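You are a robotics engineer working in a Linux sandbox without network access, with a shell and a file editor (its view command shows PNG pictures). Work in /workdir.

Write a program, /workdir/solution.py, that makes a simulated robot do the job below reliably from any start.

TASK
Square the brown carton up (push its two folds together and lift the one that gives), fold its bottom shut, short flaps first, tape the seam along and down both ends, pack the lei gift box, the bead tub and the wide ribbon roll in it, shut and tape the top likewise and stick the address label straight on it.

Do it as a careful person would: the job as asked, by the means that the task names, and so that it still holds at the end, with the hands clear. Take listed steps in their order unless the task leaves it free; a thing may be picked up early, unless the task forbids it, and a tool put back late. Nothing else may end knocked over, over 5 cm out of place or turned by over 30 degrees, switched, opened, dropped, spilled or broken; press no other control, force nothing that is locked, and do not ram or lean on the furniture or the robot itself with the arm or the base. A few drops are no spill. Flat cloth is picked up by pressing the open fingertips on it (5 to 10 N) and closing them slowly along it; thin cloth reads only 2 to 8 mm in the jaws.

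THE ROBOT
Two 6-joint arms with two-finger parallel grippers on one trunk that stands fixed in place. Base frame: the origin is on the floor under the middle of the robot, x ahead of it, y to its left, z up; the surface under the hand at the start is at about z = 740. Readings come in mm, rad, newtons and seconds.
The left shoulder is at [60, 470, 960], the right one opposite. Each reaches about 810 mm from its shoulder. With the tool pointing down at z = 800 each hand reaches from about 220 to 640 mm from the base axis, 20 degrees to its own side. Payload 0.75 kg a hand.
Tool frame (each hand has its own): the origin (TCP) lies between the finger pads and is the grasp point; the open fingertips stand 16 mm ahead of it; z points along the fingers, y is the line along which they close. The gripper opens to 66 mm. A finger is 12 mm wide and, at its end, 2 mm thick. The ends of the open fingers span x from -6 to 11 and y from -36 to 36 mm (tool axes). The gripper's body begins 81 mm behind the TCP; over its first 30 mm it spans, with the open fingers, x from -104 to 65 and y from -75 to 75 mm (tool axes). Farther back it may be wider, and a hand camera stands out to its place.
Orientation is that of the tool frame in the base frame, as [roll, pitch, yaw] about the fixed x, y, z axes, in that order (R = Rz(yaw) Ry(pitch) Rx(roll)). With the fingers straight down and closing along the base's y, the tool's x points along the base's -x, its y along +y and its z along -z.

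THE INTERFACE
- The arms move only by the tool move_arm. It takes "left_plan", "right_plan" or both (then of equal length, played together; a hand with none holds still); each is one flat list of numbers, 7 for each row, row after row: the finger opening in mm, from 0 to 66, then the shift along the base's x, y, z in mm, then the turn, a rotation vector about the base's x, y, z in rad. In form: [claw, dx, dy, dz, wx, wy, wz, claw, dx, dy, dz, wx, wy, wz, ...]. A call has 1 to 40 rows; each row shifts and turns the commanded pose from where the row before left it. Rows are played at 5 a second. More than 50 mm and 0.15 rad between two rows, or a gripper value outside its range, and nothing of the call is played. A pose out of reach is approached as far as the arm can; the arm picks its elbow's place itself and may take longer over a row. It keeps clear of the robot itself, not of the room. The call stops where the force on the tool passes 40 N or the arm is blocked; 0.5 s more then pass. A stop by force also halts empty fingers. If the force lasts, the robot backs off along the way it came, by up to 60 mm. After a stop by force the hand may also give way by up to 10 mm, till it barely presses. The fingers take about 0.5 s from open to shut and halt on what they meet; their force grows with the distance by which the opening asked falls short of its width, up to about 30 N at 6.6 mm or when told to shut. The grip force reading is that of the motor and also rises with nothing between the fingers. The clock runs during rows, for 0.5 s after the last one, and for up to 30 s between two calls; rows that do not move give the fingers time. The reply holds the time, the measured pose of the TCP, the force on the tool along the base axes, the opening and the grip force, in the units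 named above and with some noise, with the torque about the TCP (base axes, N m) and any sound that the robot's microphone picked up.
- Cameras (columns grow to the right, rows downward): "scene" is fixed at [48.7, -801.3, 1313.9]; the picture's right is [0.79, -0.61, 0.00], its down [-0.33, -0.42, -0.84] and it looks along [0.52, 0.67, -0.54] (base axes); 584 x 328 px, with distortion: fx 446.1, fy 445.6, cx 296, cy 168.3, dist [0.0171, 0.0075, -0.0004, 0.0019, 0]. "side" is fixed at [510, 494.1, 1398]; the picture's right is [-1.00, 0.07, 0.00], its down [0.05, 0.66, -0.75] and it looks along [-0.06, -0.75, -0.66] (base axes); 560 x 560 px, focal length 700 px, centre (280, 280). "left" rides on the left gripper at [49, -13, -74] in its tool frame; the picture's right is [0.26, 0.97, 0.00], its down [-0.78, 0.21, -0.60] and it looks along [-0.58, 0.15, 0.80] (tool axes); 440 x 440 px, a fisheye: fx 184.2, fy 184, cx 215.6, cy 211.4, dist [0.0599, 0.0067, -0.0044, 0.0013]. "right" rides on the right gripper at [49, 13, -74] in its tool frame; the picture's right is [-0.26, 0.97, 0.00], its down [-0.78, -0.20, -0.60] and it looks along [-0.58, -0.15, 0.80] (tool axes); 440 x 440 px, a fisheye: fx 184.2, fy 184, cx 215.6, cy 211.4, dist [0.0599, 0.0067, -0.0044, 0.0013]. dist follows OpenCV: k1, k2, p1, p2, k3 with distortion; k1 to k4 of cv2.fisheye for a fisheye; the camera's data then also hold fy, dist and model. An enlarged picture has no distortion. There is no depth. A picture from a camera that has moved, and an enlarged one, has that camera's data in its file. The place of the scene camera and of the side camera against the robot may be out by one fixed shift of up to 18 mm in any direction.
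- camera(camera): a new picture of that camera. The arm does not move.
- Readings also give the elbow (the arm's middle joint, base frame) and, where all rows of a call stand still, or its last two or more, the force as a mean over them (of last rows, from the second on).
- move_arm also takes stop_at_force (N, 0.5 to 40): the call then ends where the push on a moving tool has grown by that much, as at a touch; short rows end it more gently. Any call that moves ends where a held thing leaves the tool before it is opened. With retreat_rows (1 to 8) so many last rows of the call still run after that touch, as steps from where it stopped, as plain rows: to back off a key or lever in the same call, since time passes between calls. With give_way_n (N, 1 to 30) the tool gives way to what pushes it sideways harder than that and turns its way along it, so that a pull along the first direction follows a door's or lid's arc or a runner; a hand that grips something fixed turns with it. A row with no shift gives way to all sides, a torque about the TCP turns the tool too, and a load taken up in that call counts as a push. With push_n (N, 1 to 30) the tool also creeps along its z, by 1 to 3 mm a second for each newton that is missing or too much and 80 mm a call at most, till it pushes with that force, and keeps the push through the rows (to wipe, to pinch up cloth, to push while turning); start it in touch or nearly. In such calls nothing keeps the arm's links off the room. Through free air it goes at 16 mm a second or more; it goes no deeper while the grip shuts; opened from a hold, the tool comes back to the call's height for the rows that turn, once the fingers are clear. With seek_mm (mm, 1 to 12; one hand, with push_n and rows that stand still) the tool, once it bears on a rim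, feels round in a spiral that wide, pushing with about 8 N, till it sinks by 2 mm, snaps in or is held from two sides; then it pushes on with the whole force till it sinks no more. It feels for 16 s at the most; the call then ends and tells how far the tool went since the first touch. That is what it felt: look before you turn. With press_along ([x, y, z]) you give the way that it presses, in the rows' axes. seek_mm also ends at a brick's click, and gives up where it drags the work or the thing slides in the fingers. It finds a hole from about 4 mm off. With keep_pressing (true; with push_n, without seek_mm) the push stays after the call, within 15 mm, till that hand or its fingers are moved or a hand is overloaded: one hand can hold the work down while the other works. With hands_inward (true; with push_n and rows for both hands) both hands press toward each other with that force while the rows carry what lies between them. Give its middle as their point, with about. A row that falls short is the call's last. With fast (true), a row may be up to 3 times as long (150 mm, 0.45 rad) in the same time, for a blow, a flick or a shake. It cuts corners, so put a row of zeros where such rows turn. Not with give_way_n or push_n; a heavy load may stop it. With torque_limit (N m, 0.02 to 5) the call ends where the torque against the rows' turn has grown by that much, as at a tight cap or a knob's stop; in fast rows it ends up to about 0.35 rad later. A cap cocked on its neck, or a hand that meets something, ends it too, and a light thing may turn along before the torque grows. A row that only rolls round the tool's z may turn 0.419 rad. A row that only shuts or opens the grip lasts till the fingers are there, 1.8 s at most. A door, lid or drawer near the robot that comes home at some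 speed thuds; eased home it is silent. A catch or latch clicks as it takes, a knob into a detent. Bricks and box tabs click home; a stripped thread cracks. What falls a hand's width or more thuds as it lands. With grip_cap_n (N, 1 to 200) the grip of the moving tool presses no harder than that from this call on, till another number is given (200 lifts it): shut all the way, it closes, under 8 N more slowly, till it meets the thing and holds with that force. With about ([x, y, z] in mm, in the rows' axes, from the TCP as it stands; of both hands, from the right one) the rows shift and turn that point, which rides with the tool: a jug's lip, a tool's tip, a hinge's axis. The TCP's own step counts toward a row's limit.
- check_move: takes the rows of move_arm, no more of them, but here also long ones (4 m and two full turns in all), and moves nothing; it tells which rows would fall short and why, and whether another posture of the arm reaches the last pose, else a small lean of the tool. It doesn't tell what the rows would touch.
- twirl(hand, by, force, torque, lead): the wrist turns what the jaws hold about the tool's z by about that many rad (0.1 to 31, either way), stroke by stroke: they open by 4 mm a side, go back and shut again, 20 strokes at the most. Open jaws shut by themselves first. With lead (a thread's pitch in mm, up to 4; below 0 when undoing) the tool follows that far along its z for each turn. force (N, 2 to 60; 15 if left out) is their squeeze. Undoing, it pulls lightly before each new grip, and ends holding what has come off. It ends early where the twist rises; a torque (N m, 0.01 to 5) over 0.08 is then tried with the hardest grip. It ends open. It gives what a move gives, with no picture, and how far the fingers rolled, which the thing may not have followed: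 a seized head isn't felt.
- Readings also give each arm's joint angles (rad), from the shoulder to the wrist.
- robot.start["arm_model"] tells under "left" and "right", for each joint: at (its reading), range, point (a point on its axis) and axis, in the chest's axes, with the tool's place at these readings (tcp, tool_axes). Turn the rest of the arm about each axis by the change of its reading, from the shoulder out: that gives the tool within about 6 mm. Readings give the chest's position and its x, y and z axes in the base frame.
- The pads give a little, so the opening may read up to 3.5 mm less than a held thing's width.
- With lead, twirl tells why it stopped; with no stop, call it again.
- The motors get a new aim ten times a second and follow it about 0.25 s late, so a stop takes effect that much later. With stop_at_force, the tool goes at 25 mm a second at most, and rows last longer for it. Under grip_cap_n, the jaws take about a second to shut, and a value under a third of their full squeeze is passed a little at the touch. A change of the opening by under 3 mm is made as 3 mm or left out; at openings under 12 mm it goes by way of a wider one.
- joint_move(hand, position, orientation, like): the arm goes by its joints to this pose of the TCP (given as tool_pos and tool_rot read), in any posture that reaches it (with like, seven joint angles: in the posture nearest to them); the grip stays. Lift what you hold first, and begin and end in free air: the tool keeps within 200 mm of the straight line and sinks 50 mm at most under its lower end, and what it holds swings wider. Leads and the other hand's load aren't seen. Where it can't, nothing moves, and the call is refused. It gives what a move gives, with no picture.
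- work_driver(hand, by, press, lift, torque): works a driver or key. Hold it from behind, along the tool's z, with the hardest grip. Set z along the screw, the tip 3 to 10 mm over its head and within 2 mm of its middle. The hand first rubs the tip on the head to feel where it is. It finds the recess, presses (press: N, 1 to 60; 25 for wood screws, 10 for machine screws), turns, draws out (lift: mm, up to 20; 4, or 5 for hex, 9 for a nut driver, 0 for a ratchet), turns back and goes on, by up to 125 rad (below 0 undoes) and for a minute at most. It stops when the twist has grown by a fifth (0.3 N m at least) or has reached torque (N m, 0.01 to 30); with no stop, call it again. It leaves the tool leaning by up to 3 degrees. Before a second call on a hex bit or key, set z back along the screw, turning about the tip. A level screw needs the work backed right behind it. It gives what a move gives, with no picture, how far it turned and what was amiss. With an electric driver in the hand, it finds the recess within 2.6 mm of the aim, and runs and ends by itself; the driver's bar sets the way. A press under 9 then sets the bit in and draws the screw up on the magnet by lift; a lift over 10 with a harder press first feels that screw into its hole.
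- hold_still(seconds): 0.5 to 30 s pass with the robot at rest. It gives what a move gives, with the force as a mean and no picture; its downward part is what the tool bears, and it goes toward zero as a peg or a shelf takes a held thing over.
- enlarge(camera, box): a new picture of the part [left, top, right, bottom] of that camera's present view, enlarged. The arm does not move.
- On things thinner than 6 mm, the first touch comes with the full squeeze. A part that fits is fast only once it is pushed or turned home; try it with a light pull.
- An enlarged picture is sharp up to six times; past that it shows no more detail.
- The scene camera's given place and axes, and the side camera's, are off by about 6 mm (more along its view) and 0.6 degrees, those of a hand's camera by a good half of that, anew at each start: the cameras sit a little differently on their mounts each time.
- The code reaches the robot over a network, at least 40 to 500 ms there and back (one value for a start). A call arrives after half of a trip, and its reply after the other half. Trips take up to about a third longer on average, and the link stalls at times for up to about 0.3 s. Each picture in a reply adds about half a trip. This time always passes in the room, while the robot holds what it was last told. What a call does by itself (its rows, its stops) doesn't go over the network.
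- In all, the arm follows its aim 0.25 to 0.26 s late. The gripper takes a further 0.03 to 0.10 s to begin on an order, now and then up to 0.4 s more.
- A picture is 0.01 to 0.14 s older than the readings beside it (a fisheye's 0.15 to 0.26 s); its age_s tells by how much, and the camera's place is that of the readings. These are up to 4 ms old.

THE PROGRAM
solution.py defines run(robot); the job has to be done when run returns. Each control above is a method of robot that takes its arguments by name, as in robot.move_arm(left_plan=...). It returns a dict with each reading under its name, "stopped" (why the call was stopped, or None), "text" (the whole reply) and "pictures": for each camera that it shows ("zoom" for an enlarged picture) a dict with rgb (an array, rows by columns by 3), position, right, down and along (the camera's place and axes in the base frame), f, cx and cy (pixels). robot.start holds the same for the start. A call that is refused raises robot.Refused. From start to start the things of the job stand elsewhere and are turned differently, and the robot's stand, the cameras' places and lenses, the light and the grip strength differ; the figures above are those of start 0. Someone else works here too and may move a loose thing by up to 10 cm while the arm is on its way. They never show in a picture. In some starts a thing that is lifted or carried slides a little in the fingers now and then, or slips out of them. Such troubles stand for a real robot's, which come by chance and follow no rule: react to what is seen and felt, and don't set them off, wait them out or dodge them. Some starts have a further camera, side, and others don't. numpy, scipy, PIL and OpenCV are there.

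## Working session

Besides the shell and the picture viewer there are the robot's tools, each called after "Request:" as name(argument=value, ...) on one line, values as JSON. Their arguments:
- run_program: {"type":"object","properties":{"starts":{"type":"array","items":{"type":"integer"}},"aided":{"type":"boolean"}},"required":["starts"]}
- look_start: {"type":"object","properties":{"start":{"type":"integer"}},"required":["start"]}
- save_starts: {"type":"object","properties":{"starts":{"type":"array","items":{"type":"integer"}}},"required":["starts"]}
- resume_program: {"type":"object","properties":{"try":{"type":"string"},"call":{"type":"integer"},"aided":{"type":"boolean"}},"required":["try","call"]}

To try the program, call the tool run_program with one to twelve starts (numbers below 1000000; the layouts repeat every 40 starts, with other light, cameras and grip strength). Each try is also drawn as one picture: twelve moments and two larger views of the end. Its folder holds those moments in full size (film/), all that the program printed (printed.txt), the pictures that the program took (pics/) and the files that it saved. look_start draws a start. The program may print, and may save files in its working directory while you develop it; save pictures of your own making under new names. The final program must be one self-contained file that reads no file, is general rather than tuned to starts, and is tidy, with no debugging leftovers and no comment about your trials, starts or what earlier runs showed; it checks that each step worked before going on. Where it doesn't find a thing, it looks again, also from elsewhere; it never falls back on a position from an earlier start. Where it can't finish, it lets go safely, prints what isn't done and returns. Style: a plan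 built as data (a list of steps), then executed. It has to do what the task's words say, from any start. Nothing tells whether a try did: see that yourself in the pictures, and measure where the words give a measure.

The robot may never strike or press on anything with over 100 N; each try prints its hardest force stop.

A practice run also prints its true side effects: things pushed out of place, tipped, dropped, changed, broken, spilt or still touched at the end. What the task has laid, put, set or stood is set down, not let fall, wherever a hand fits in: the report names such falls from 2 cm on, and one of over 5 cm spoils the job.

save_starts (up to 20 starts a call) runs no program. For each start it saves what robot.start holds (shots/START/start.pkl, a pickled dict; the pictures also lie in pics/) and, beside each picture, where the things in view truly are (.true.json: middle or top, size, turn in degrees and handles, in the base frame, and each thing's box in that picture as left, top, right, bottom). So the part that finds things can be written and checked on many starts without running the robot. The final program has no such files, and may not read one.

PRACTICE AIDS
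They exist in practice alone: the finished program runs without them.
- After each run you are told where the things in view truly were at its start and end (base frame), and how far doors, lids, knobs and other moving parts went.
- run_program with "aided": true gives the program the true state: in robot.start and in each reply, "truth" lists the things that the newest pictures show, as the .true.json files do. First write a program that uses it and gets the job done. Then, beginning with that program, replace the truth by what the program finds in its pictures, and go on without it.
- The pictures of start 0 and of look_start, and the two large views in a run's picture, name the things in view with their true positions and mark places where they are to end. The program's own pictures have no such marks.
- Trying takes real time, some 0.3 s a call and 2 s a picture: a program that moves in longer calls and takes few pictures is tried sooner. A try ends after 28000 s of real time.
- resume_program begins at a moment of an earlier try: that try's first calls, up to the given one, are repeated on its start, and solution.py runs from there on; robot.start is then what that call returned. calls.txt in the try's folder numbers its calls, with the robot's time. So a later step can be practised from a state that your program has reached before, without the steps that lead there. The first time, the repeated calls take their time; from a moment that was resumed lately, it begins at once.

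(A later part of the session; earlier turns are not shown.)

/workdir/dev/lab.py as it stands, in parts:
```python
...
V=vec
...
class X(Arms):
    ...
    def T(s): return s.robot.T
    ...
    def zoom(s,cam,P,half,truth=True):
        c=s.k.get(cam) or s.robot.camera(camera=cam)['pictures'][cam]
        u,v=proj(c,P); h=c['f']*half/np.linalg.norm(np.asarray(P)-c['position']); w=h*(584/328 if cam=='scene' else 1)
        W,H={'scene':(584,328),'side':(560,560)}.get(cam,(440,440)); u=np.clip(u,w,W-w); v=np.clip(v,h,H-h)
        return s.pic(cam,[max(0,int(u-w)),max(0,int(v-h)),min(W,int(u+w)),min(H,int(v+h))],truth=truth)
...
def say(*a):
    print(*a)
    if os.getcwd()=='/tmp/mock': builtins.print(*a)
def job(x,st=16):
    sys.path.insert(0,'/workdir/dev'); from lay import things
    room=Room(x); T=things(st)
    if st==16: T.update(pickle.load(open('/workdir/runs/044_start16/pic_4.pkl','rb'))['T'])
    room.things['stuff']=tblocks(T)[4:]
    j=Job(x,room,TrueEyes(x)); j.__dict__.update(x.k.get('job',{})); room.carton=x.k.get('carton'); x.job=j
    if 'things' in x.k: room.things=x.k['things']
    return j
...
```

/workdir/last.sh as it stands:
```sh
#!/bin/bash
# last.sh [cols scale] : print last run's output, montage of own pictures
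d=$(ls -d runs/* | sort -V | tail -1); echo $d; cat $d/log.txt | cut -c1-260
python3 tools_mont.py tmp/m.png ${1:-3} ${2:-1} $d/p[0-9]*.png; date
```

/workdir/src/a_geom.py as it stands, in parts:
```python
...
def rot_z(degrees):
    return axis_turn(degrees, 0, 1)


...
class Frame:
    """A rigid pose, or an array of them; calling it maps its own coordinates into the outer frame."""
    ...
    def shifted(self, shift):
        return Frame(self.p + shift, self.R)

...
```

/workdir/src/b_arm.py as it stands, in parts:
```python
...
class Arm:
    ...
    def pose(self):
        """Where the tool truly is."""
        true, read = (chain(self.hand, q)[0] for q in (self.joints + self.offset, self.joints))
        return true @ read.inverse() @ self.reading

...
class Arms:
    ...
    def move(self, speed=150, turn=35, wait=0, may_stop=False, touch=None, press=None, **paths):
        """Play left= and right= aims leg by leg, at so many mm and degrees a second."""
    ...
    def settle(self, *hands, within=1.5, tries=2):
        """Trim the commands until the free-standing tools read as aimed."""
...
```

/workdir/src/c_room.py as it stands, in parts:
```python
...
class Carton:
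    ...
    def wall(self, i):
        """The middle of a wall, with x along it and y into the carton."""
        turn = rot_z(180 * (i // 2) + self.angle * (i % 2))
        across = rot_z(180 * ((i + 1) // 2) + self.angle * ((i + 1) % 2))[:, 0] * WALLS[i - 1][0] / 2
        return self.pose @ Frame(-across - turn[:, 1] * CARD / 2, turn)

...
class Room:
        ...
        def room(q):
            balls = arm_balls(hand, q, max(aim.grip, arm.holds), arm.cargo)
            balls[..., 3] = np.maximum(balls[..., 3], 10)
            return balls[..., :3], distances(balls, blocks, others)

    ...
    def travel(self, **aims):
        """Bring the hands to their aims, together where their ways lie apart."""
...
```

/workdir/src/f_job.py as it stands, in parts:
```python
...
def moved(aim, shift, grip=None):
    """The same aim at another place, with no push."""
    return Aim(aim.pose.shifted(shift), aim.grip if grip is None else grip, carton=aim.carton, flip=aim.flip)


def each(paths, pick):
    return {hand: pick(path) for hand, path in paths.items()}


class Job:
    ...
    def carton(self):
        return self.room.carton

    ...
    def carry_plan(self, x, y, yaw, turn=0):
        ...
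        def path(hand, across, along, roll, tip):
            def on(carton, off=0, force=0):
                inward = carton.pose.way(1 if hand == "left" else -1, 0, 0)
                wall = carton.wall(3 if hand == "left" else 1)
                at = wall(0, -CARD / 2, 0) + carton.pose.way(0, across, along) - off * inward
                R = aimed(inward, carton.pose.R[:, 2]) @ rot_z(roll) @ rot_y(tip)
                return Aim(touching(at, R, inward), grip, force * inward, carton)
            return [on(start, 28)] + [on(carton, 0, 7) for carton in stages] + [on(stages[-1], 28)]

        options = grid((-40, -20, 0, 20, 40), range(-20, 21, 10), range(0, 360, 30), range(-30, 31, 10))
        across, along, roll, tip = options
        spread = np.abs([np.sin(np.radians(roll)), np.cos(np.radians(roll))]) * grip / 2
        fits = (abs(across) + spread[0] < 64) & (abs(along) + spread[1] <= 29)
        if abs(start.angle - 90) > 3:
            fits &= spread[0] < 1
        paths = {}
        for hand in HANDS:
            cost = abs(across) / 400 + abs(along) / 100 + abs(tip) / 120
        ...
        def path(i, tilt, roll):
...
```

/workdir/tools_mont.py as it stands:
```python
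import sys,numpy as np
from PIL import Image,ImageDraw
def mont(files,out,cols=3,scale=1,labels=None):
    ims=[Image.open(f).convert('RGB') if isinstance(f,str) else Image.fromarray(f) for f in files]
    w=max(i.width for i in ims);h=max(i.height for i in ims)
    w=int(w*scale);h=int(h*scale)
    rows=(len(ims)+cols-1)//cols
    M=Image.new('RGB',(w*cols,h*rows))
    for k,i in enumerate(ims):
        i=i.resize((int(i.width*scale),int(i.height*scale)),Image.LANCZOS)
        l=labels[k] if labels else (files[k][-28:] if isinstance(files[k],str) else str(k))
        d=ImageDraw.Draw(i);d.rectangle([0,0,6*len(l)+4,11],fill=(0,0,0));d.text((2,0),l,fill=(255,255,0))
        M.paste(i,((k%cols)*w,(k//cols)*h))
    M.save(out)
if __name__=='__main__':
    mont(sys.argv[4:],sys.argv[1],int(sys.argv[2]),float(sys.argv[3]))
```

Request:
resume_program(try="098_start16", call=251, aided=true)

```text
start 16: the program ran to its end; ended at 591 s after 30 calls; force stops 0; side effects: order carton right is still touched; order carton left is still touched; picture: runs/101_start16/film.png
truly, at the start (base frame, mm): brown carton middle [479.0, -87.0, 742.0], turned -92.0 degrees; lei gift box middle [495.0, 193.0, 763.0], turned -97.0 degrees; brown carton inside top [434.0, -86.0, 818.0], turned -92.0 degrees; bead tub middle [427.0, 246.0, 767.0], turned -99.0 degrees; wide ribbon roll middle [414.0, 165.0, 764.0], turned -109.0 degrees; address label middle [626.0, 151.0, 815.0], turned -99.0 degrees; order tray middle [455.0, 199.0, 746.0], turned -99.0 degrees; brown carton front bottom flap middle [390.0, -84.0, 742.0], turned to 0.0 degrees (shut 90.0, open 0.0); brown carton back bottom flap middle [386.0, -234.0, 751.0], turned to 0.0 degrees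 (shut 90.0, open 0.0); brown carton left bottom flap middle [395.0, -49.0, 748.0], turned to 0.0 degrees (shut 90.0, open 0.0); brown carton right bottom flap middle [388.0, -269.0, 744.0], turned to -0.0 degrees (shut 90.0, open 0.0); brown carton back wall middle [474.0, -237.0, 751.0], turned to 178.0 degrees (shut 90.0, open 0.0); brown carton left wall middle [480.0, -52.0, 748.0], turned to 2.0 degrees (shut 90.0, open 0.0); brown carton right wall middle [473.0, -272.0, 744.0], turned to 2.0 degrees (shut 90.0, open 0.0); label feeder middle [651.0, 146.0, 777.0], turned -99.0 degrees; brown carton left top flap middle [565.0, -54.0, 748.0], turned to 0.0 degrees (shut 90.0, open 0.0)
truly, at the end (base frame, mm): brown carton middle [383.0, -199.0, 772.0], turned -81.0 degrees; lei gift box middle [495.0, 193.0, 763.0], turned -97.0 degrees; bead tub middle [427.0, 246.0, 767.0], turned -99.0 degrees; wide ribbon roll middle [414.0, 165.0, 764.0], turned -109.0 degrees; address label middle [626.0, 151.0, 815.0], turned -99.0 degrees; brown carton right wall middle [387.0, -313.0, 851.0], turned to 87.5 degrees (shut 90.0, open 0.0); brown carton left wall middle [352.0, -92.0, 845.0], turned to 87.5 degrees (shut 90.0, open 0.0); brown carton left top flap middle [434.0, -78.0, 860.0], turned to -0.0 degrees (shut 90.0, open 0.0); brown carton right top flap middle [470.0, -299.0, 866.0], turned to -0.1 degrees (shut 90.0, open 0.0); brown carton right bottom flap middle [336.0, -283.0, 843.0], turned to 90.6 degrees (shut 90.0, open 0.0); brown carton left bottom flap middle [313.0, -137.0, 836.0], turned to 90.0 degrees (shut 90.0, open 0.0); brown carton back wall middle [356.0, -206.0, 923.0], turned to 92.5 degrees (shut 90.0, open 0.0); brown carton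 back bottom flap middle [314.0, -214.0, 876.0], turned to 90.3 degrees (shut 90.0, open 0.0); brown carton back top flap middle [443.0, -191.0, 938.0], turned to 1.3 degrees (shut 90.0, open 0.0); brown carton front bottom flap middle [327.0, -207.0, 800.0], turned to 90.2 degrees (shut 90.0, open 0.0); brown carton front top flap middle [470.0, -185.0, 788.0], turned to 0.0 degrees (shut 90.0, open 0.0)
truly, parts that move: brown carton front bottom flap turns from 90 (shut) to 0 (open) degrees: 0 at the start, 0 to 90.3 on the way, 90.2 at the end; brown carton back bottom flap turns from 90 (shut) to 0 (open) degrees: 0 at the start, 0 to 90.4 on the way, 90.3 at the end; brown carton left bottom flap turns from 90 (shut) to 0 (open) degrees: 0 at the start, 0 to 90.7 on the way, 90 at the end; brown carton right bottom flap turns from 90 (shut) to 0 (open) degrees: -0 at the start, -0 to 92.9 on the way, 90.6 at the end; brown carton back wall turns from 90 (shut) to 0 (open) degrees: 178 at the start, 92.5 to 178 on the way, 92.5 at the end; brown carton left wall turns from 90 (shut) to 0 (open) degrees: 2 at the start, 2 to 87.5 on the way, 87.5 at the end; brown carton right wall turns from 90 (shut) to 0 (open) degrees: 2 at the start, 2 to 87.5 on the way, 87.5 at the end; brown carton left top flap turns from 90 (shut) to 0 (open) degrees: 0 at the start, 0 to 0 on the way, -0 at the end
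```

```bash
cd /workdir; ./last.sh 5 0.6
```

```text
runs/101_start16
choose carry_plan left [ 20. -20.  90.   0.] -1 [136.   42.4   9.6  -5. ] 0.2s
choose carry_plan right [ 20. -20.  90.   0.] 1 [179.5  77.5   5.7  -5. ] 0.0s
2 [ 1.  -1.  -3.6] 2 [ 1.3  4.6 -6.7] [ 3.9 -8.1 -1.9] 55.9 56.1
3 [ 1.9 -0.9 -1.4] 11 [ 1.6  6.4 -5.8] [  3.9 -10.   -2.7] 55.9 55.9
4 [ 2.3 -0.3 -1.8] 23 [ 2.   7.5 -4.6] [  3.9 -11.   -2.5] 55.9 55.9
5 [ 2.8 -0.2 -1.4] 34 [-0.4  8.5 -4.3] [  4.3 -11.   -2.5] 55.9 55.9
6 [1.9 0.5 0.2] 45 [-0.7 11.4 -1.1] [  3.4 -10.9  -4.4] 55.9 55.9
7 [ 1.9 -0.3  1.7] 57 [-3.4 14.2 -0.1] [  0.8 -10.5   1.7] 55.9 55.9
8 [ 1.4 -0.5  0.9] 68 [-3.5 13.1  1.8] [  2.4 -11.3   1.1] 55.6 55.9
9 [ 0.6 -1.3  1.9] 79 [-3.2 13.3  2.1] [  2.6 -11.5   0.6] 55.6 55.9
10 [-0.3 -1.7  1.9] 90 [-2.9 14.2  3.2] [  1.  -10.7   0.4] 55.6 55.9
9 [ 0.6 -3.3  0.9] 78 [ 2.3  5.8 -4. ] [ 0.1 -9.2 -3.1] 55.6 55.9
7 [ 0.9 -2.3 -0.3] 56 [ 2.6  6.1 -4.5] [ 0.2 -8.7 -3.4] 55.6 55.9
5 [ 1.8 -2.2 -0.4] 33 [ 2.3  4.8 -5.1] [-0.8 -8.6 -1.4] 55.6 55.9
3 [-0.1  0.1 -1.4] 11 [-1.5  7.2 -1.5] [-1.5 -7.4  2.6] 56.1 56.1
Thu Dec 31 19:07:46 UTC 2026
```

```bash
cd /workdir; cat > solution.py <<'E'
import sys; sys.path.insert(0,'/workdir/dev')
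from lab import *
import f_job
@guarded
def run(robot):
    x=X(robot,('099_start16',262)); L=x['left']; R=x['right']; x.quiet=True
    j=job(x); k=j.carton; k=replace(k,pose=Frame(k.pose.p,rot_z(-3)@k.pose.R)); j.room.carton=replace(k,pose=k.pose.shifted(V(417,-186,792.1)-k.wall(0).p))
    P=j.carry_plan(385,-200,-79,-90)
    j.room.travel(**each(P, lambda path: path[0])); x.settle(*HANDS)
    x.move(**each(P, lambda path: [moved(path[1], 0), path[1]]), speed=30, wait=1)
    n=len(P['left'])
    for i in list(range(2,n-2))+list(range(n-4,1,-1)):
        x.move(**each(P, lambda path: path[i]), speed=80, turn=30); x.zoom('side',(340,-120,830),130,False); t=x.T['brown carton']; say(i,t['centre']-P['left'][i].carton.wall(0).p,t['tilt'],L.force,R.force,L.width,R.width)
E
python3 dev/mock.py 16 | head -2
```

```text
choose carry_plan left [-20. -10. 120.  20.] -1 [102.1  15.6   8.3  -5.6] 0.5s
choose carry_plan right [-20. -10. 240. -30.] 1 [99.3 56.7  9.4  3.1] 0.1s
```

Request:
resume_program(try="099_start16", call=262, aided=true)

```text
start 16: the program ran to its end; ended at 623 s after 38 calls; force stops 0; side effects: order carton right is still touched; order carton left is still touched; order carton left top is still touched; order carton right top is still touched; picture: runs/102_start16/film.png
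truly, at the start (base frame, mm): brown carton middle [479.0, -87.0, 742.0], turned -92.0 degrees; lei gift box middle [495.0, 193.0, 763.0], turned -97.0 degrees; brown carton inside top [434.0, -86.0, 818.0], turned -92.0 degrees; bead tub middle [427.0, 246.0, 767.0], turned -99.0 degrees; wide ribbon roll middle [414.0, 165.0, 764.0], turned -109.0 degrees; address label middle [626.0, 151.0, 815.0], turned -99.0 degrees; order tray middle [455.0, 199.0, 746.0], turned -99.0 degrees; brown carton front bottom flap middle [390.0, -84.0, 742.0], turned to 0.0 degrees (shut 90.0, open 0.0); brown carton back bottom flap middle [386.0, -234.0, 751.0], turned to 0.0 degrees (shut 90.0, open 0.0); brown carton left bottom flap middle [395.0, -49.0, 748.0], turned to 0.0 degrees (shut 90.0, open 0.0); brown carton right bottom flap middle [388.0, -269.0, 744.0], turned to -0.0 degrees (shut 90.0, open 0.0); brown carton back wall middle [474.0, -237.0, 751.0], turned to 178.0 degrees (shut 90.0, open 0.0); brown carton left wall middle [480.0, -52.0, 748.0], turned to 2.0 degrees (shut 90.0, open 0.0); brown carton right wall middle [473.0, -272.0, 744.0], turned to 2.0 degrees (shut 90.0, open 0.0); label feeder middle [651.0, 146.0, 777.0], turned -99.0 degrees; brown carton left top flap middle [565.0, -54.0, 748.0], turned to 0.0 degrees (shut 90.0, open 0.0)
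truly, at the end (base frame, mm): brown carton middle [430.0, -182.0, 793.0], turned -71.0 degrees; lei gift box middle [495.0, 193.0, 763.0], turned -97.0 degrees; bead tub middle [427.0, 246.0, 767.0], turned -99.0 degrees; wide ribbon roll middle [414.0, 165.0, 764.0], turned -109.0 degrees; address label middle [626.0, 151.0, 815.0], turned -99.0 degrees; brown carton right wall middle [396.0, -316.0, 793.0], turned to 87.5 degrees (shut 90.0, open 0.0); brown carton left wall middle [321.0, -105.0, 792.0], turned to 87.5 degrees (shut 90.0, open 0.0); brown carton left top flap middle [322.0, -106.0, 877.0], turned to 1.5 degrees (shut 90.0, open 0.0); brown carton right top flap middle [396.0, -315.0, 878.0], turned to 2.0 degrees (shut 90.0, open 0.0); brown carton right bottom flap middle [382.0, -281.0, 746.0], turned to 90.0 degrees (shut 90.0, open 0.0); brown carton left bottom flap middle [336.0, -141.0, 746.0], turned to 90.0 degrees (shut 90.0, open 0.0); brown carton back wall middle [288.0, -239.0, 792.0], turned to 92.5 degrees (shut 90.0, open 0.0); brown carton front top flap middle [430.0, -182.0, 881.0], turned to -0.1 degrees (shut 90.0, open 0.0); brown carton back top flap middle [288.0, -239.0, 881.0], turned to 1.0 degrees (shut 90.0, open 0.0); brown carton back bottom flap middle [324.0, -227.0, 742.0], turned to 90.3 degrees (shut 90.0, open 0.0); brown carton front bottom flap middle [394.0, -195.0, 742.0], turned to 90.2 degrees (shut 90.0, open 0.0)
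truly, parts that move: brown carton front bottom flap turns from 90 (shut) to 0 (open) degrees: 0 at the start, 0 to 90.3 on the way, 90.2 at the end; brown carton back bottom flap turns from 90 (shut) to 0 (open) degrees: 0 at the start, 0 to 90.4 on the way, 90.3 at the end; brown carton left bottom flap turns from 90 (shut) to 0 (open) degrees: 0 at the start, 0 to 90.7 on the way, 90 at the end; brown carton right bottom flap turns from 90 (shut) to 0 (open) degrees: -0 at the start, -0 to 92.9 on the way, 90 at the end; brown carton back wall turns from 90 (shut) to 0 (open) degrees: 178 at the start, 92.4 to 178 on the way, 92.5 at the end; brown carton left wall turns from 90 (shut) to 0 (open) degrees: 2 at the start, 2 to 87.6 on the way, 87.5 at the end; brown carton right wall turns from 90 (shut) to 0 (open) degrees: 2 at the start, 2 to 87.6 on the way, 87.5 at the end; brown carton left top flap turns from 90 (shut) to 0 (open) degrees: 0 at the start, 0 to 3.6 on the way, 1.5 at the end
```

```bash
cd /workdir; ./last.sh 6 0.5
```

```text
runs/102_start16
choose carry_plan left [-20. -10. 120.  20.] -1 [102.1  15.6   8.3  -5.6] 0.5s
choose carry_plan right [-20. -10. 240. -30.] 1 [99.3 56.7  9.4  3.1] 0.1s
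2 [-2.  -1.  -7.1] 90 [-1.8  5.8 -5.2] [  8.2 -11.2  -2.4] 55.6 55.9
3 [  0.8  -3.6 -21.1] 90 [-2.3  5.7 -2.9] [ 4.1 -9.6 -2.2] 55.6 55.9
4 [ -2.5  -3.3 -15.1] 90 [-3.3  8.4 -3.6] [ 0.6 -7.9 -0.6] 55.6 55.9
5 [ 12.8   1.6 -12.3] 83 [-3.8  9.7 -1.7] [-0.7 -8.3  0.8] 55.6 55.9
6 [24.6  5.  -6.8] 80 [-5.1 11.   1.2] [-1.2 -8.9  1. ] 55.6 55.9
7 [24.6  4.4  0.6] 90 [-4.1  9.8  2.1] [-1.6 -7.4  0.8] 55.6 55.9
8 [34.3  3.7  9.2] 90 [-5.8 14.1  6.8] [ -1.  -10.9   1.4] 55.0 55.9
9 [43.3  3.6 18.6] 90 [-5.1 14.4  8.6] [ -1.  -11.    1.5] 54.6 55.9
10 [51.   4.  28.4] 90 [-6.1 15.8 10.4] [ -2.6 -12.5   8.2] 54.4 55.2
9 [39.3  5.6 23.6] 92 [ 2.   6.1 -2.5] [ 5.8 -9.9 -2.2] 55.9 55.9
8 [31.3  5.7 25.2] 96 [ 0.3  6.3 -3.5] [ 5.9 -9.7 -2.5] 55.9 55.9
7 [25.6  4.4  0.6] 90 [ 0.5  5.  -2.9] [ 6.4 -9.1 -3.1] 55.6 55.9
6 [17.6  3.  -3.8] 91 [ 0.2  5.  -3.9] [ 6.6 -8.9 -2.8] 55.6 55.9
5 [10.8  0.6 -4.3] 94 [ 0.1  5.9 -3.6] [ 7.3 -9.4 -1.5] 55.6 55.9
4 [  7.5   0.7 -17.1] 89 [-1.4  5.7 -2.1] [  6.7 -10.6  -2.3] 55.6 55.9
3 [  9.8  -0.6 -21.1] 90 [-3.   7.3  0.4] [ 5.  -8.1  0.2] 55.6 55.9
2 [ 13.    4.  -21.1] 90 [-5.2 13.   4. ] [  4.4 -10.7   1.1] 55.4 55.9
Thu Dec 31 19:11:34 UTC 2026
```

```bash
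cd /workdir; sed -i 's/on(carton, 0, 7) for carton in stages/on(carton, 0, 14) for carton in stages/' src/f_job.py; python3 dev/mock.py 16 | head -2
```

```text
choose carry_plan left [-20. -10. 120.  20.] -1 [102.1  15.6   8.3  -5.6] 0.5s
choose carry_plan right [-20. -10. 240. -30.] 1 [99.3 56.7  9.4  3.1] 0.1s
```

Request:
resume_program(try="099_start16", call=262, aided=true)

```text
start 16: the program ran to its end; ended at 623 s after 38 calls; force stops 0; side effects: order carton right is still touched; order carton left is still touched; order carton left top is still touched; order carton right top is still touched; picture: runs/103_start16/film.png
truly, at the start (base frame, mm): brown carton middle [479.0, -87.0, 742.0], turned -92.0 degrees; lei gift box middle [495.0, 193.0, 763.0], turned -97.0 degrees; brown carton inside top [434.0, -86.0, 818.0], turned -92.0 degrees; bead tub middle [427.0, 246.0, 767.0], turned -99.0 degrees; wide ribbon roll middle [414.0, 165.0, 764.0], turned -109.0 degrees; address label middle [626.0, 151.0, 815.0], turned -99.0 degrees; order tray middle [455.0, 199.0, 746.0], turned -99.0 degrees; brown carton front bottom flap middle [390.0, -84.0, 742.0], turned to 0.0 degrees (shut 90.0, open 0.0); brown carton back bottom flap middle [386.0, -234.0, 751.0], turned to 0.0 degrees (shut 90.0, open 0.0); brown carton left bottom flap middle [395.0, -49.0, 748.0], turned to 0.0 degrees (shut 90.0, open 0.0); brown carton right bottom flap middle [388.0, -269.0, 744.0], turned to -0.0 degrees (shut 90.0, open 0.0); brown carton back wall middle [474.0, -237.0, 751.0], turned to 178.0 degrees (shut 90.0, open 0.0); brown carton left wall middle [480.0, -52.0, 748.0], turned to 2.0 degrees (shut 90.0, open 0.0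); brown carton right wall middle [473.0, -272.0, 744.0], turned to 2.0 degrees (shut 90.0, open 0.0); label feeder middle [651.0, 146.0, 777.0], turned -99.0 degrees; brown carton left top flap middle [565.0, -54.0, 748.0], turned to 0.0 degrees (shut 90.0, open 0.0)
truly, at the end (base frame, mm): brown carton middle [410.0, -206.0, 792.0], turned -78.0 degrees; lei gift box middle [495.0, 193.0, 763.0], turned -97.0 degrees; bead tub middle [427.0, 246.0, 767.0], turned -99.0 degrees; wide ribbon roll middle [414.0, 165.0, 764.0], turned -109.0 degrees; address label middle [626.0, 151.0, 815.0], turned -99.0 degrees; brown carton left top flap middle [312.0, -116.0, 877.0], turned to 1.2 degrees (shut 90.0, open 0.0); brown carton right wall middle [358.0, -335.0, 792.0], turned to 87.5 degrees (shut 90.0, open 0.0); brown carton right top flap middle [358.0, -334.0, 877.0], turned to 1.0 degrees (shut 90.0, open 0.0); brown carton left wall middle [312.0, -116.0, 792.0], turned to 87.5 degrees (shut 90.0, open 0.0); brown carton right bottom flap middle [349.0, -298.0, 746.0], turned to 90.1 degrees (shut 90.0, open 0.0); brown carton left bottom flap middle [322.0, -153.0, 745.0], turned to 90.0 degrees (shut 90.0, open 0.0); brown carton front top flap middle [409.0, -206.0, 881.0], turned to -0.1 degrees (shut 90.0, open 0.0); brown carton front bottom flap middle [372.0, -214.0, 742.0], turned to 90.2 degrees (shut 90.0, open 0.0); brown carton back top flap middle [261.0, -244.0, 881.0], turned to 1.1 degrees (shut 90.0, open 0.0); brown carton back bottom flap middle [298.0, -236.0, 742.0], turned to 90.3 degrees (shut 90.0, open 0.0); brown carton back wall middle [261.0, -244.0, 792.0], turned to 92.5 degrees (shut 90.0, open 0.0)
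truly, parts that move: brown carton front bottom flap turns from 90 (shut) to 0 (open) degrees: 0 at the start, 0 to 90.3 on the way, 90.2 at the end; brown carton back bottom flap turns from 90 (shut) to 0 (open) degrees: 0 at the start, 0 to 90.3 on the way, 90.3 at the end; brown carton left bottom flap turns from 90 (shut) to 0 (open) degrees: 0 at the start, 0 to 90.1 on the way, 90 at the end; brown carton right bottom flap turns from 90 (shut) to 0 (open) degrees: -0 at the start, -0 to 90.7 on the way, 90.1 at the end; brown carton back wall turns from 90 (shut) to 0 (open) degrees: 178 at the start, 92.4 to 178 on the way, 92.5 at the end; brown carton left wall turns from 90 (shut) to 0 (open) degrees: 2 at the start, 2 to 87.6 on the way, 87.5 at the end; brown carton right wall turns from 90 (shut) to 0 (open) degrees: 2 at the start, 2 to 87.6 on the way, 87.5 at the end; brown carton left top flap turns from 90 (shut) to 0 (open) degrees: 0 at the start, 0 to 1.3 on the way, 1.2 at the end
```

```bash
cd /workdir; ./last.sh 6 0.5
```

```text
runs/103_start16
choose carry_plan left [-20. -10. 120.  20.] -1 [102.1  15.6   8.3  -5.6] 0.5s
choose carry_plan right [-20. -10. 240. -30.] 1 [99.3 56.7  9.4  3.1] 0.1s
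2 [ -6.   -6.  -14.1] 93 [-5.2 14.1 -4.6] [ 10.  -18.6  -2.5] 55.6 55.9
3 [-12.2  -8.6 -10.1] 95 [-4.  12.6 -5.2] [  7.3 -17.4  -1.6] 55.6 55.9
4 [-12.5  -8.3  -9.1] 94 [-5.9 15.6 -4.6] [  3.4 -15.7  -0.6] 55.6 56.1
5 [-14.2  -9.4 -10.3] 83 [-5.3 15.5 -2.3] [  2.9 -15.8   0.4] 55.6 55.9
6 [-14.4  -8.   -6.8] 72 [-7.  19.2  0. ] [  1.3 -16.6   0.6] 55.6 56.1
7 [-12.4  -6.6  -3.4] 62 [-6.8 19.7  2.8] [  0.  -16.    1.1] 55.6 56.1
8 [-10.7  -6.3   0.2] 52 [-5.8 19.6  3.5] [  0.3 -16.6   0.7] 55.6 56.1
9 [-8.7 -3.4  2.6] 42 [-5.5 18.3  5.1] [ -0.2 -16.4   1.3] 55.6 55.9
10 [-6.  -1.   3.4] 30 [-4.4 19.8  6. ] [ -2.1 -17.1   0.8] 55.6 55.9
9 [-10.7  -2.4   0.6] 38 [ 0.4 14.8 -2.1] [  7.3 -17.5  -4.5] 55.9 56.1
8 [-12.7  -4.3  -2.8] 49 [-0.9 15.1 -0.6] [  8.1 -19.1  -3.7] 55.9 56.1
7 [-12.4  -5.6  -5.4] 61 [-1.3 15.2 -2. ] [  9.1 -20.2  -2.9] 55.9 56.1
6 [-13.4  -7.   -7.8] 72 [-2.2 15.1 -4.1] [  7.9 -20.1  -2.5] 55.6 56.1
5 [-12.2  -7.4 -10.3] 83 [-2.3 14.  -4.7] [  9.9 -18.9  -2.3] 55.6 56.1
4 [-11.5  -9.3 -14.1] 92 [-3.3 15.3 -1.8] [ 10.5 -21.3  -1.7] 55.6 56.1
3 [-11.2 -14.6 -20.1] 90 [-5.  19.9  6.4] [  8.5 -20.3   0.7] 55.0 56.3
2 [ -7.  -20.  -22.1] 90 [-9.6 31.1 16.4] [ 11.4 -22.5   6. ] 53.8 56.9
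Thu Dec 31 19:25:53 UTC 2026
```

```bash
cd /workdir; sed -i 's/on(carton, 0, 14) for carton in stages/on(carton, 0, 9) for carton in stages/; s/range(0, 360, 30), range(-30, 31, 10))/range(0, 360, 30), (-9, 0, 9))/' src/f_job.py; python3 - <<'E'
from PIL import Image
import glob,json
a=Image.open('runs/096_start16/p279_scene.png').crop((330,30,584,270)).resize((1016,960),Image.LANCZOS); a.save('tmp/m.png')
E
grep -h -A12 '"brown carton inside top"\|label place\|"mark' shots/16/*.true.json shots/16/pics/*.true.json 2>/dev/null | tr -d ' \n' | cut -c1-600; cat dev/lay.py | head -30
```

```text
import json,glob,numpy as np
def things(s):
    T={}
    for f in sorted(glob.glob(f'/workdir/shots/{s}/pics/*.true.json')):
        for t in json.load(open(f))['things']: T[t['name'].replace('order carton','brown carton')]=t
    return T
if __name__=='__main__':
  names=set()
  for s in range(40):
    T=things(s); o=f'{s:2d} '; names|=set(T)
    for n in ('brown carton','order tray','address label','red tape gun'):
        t=T.get(n); o+=(f"{n[-5:]}({t['centre'][0]:.0f},{t['centre'][1]:.0f},{t['yaw']:.0f}) " if t else '- ')
    c=T.get('brown carton',{}).get('centre',[0,0])
    print(o,'dL %.0f dR %.0f'%(np.hypot(c[0]-60,c[1]-470),np.hypot(c[0]-60,c[1]+470)),'S' if glob.glob(f'/workdir/shots/{s}/pics/*side.png') else '')
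  print(names)
```

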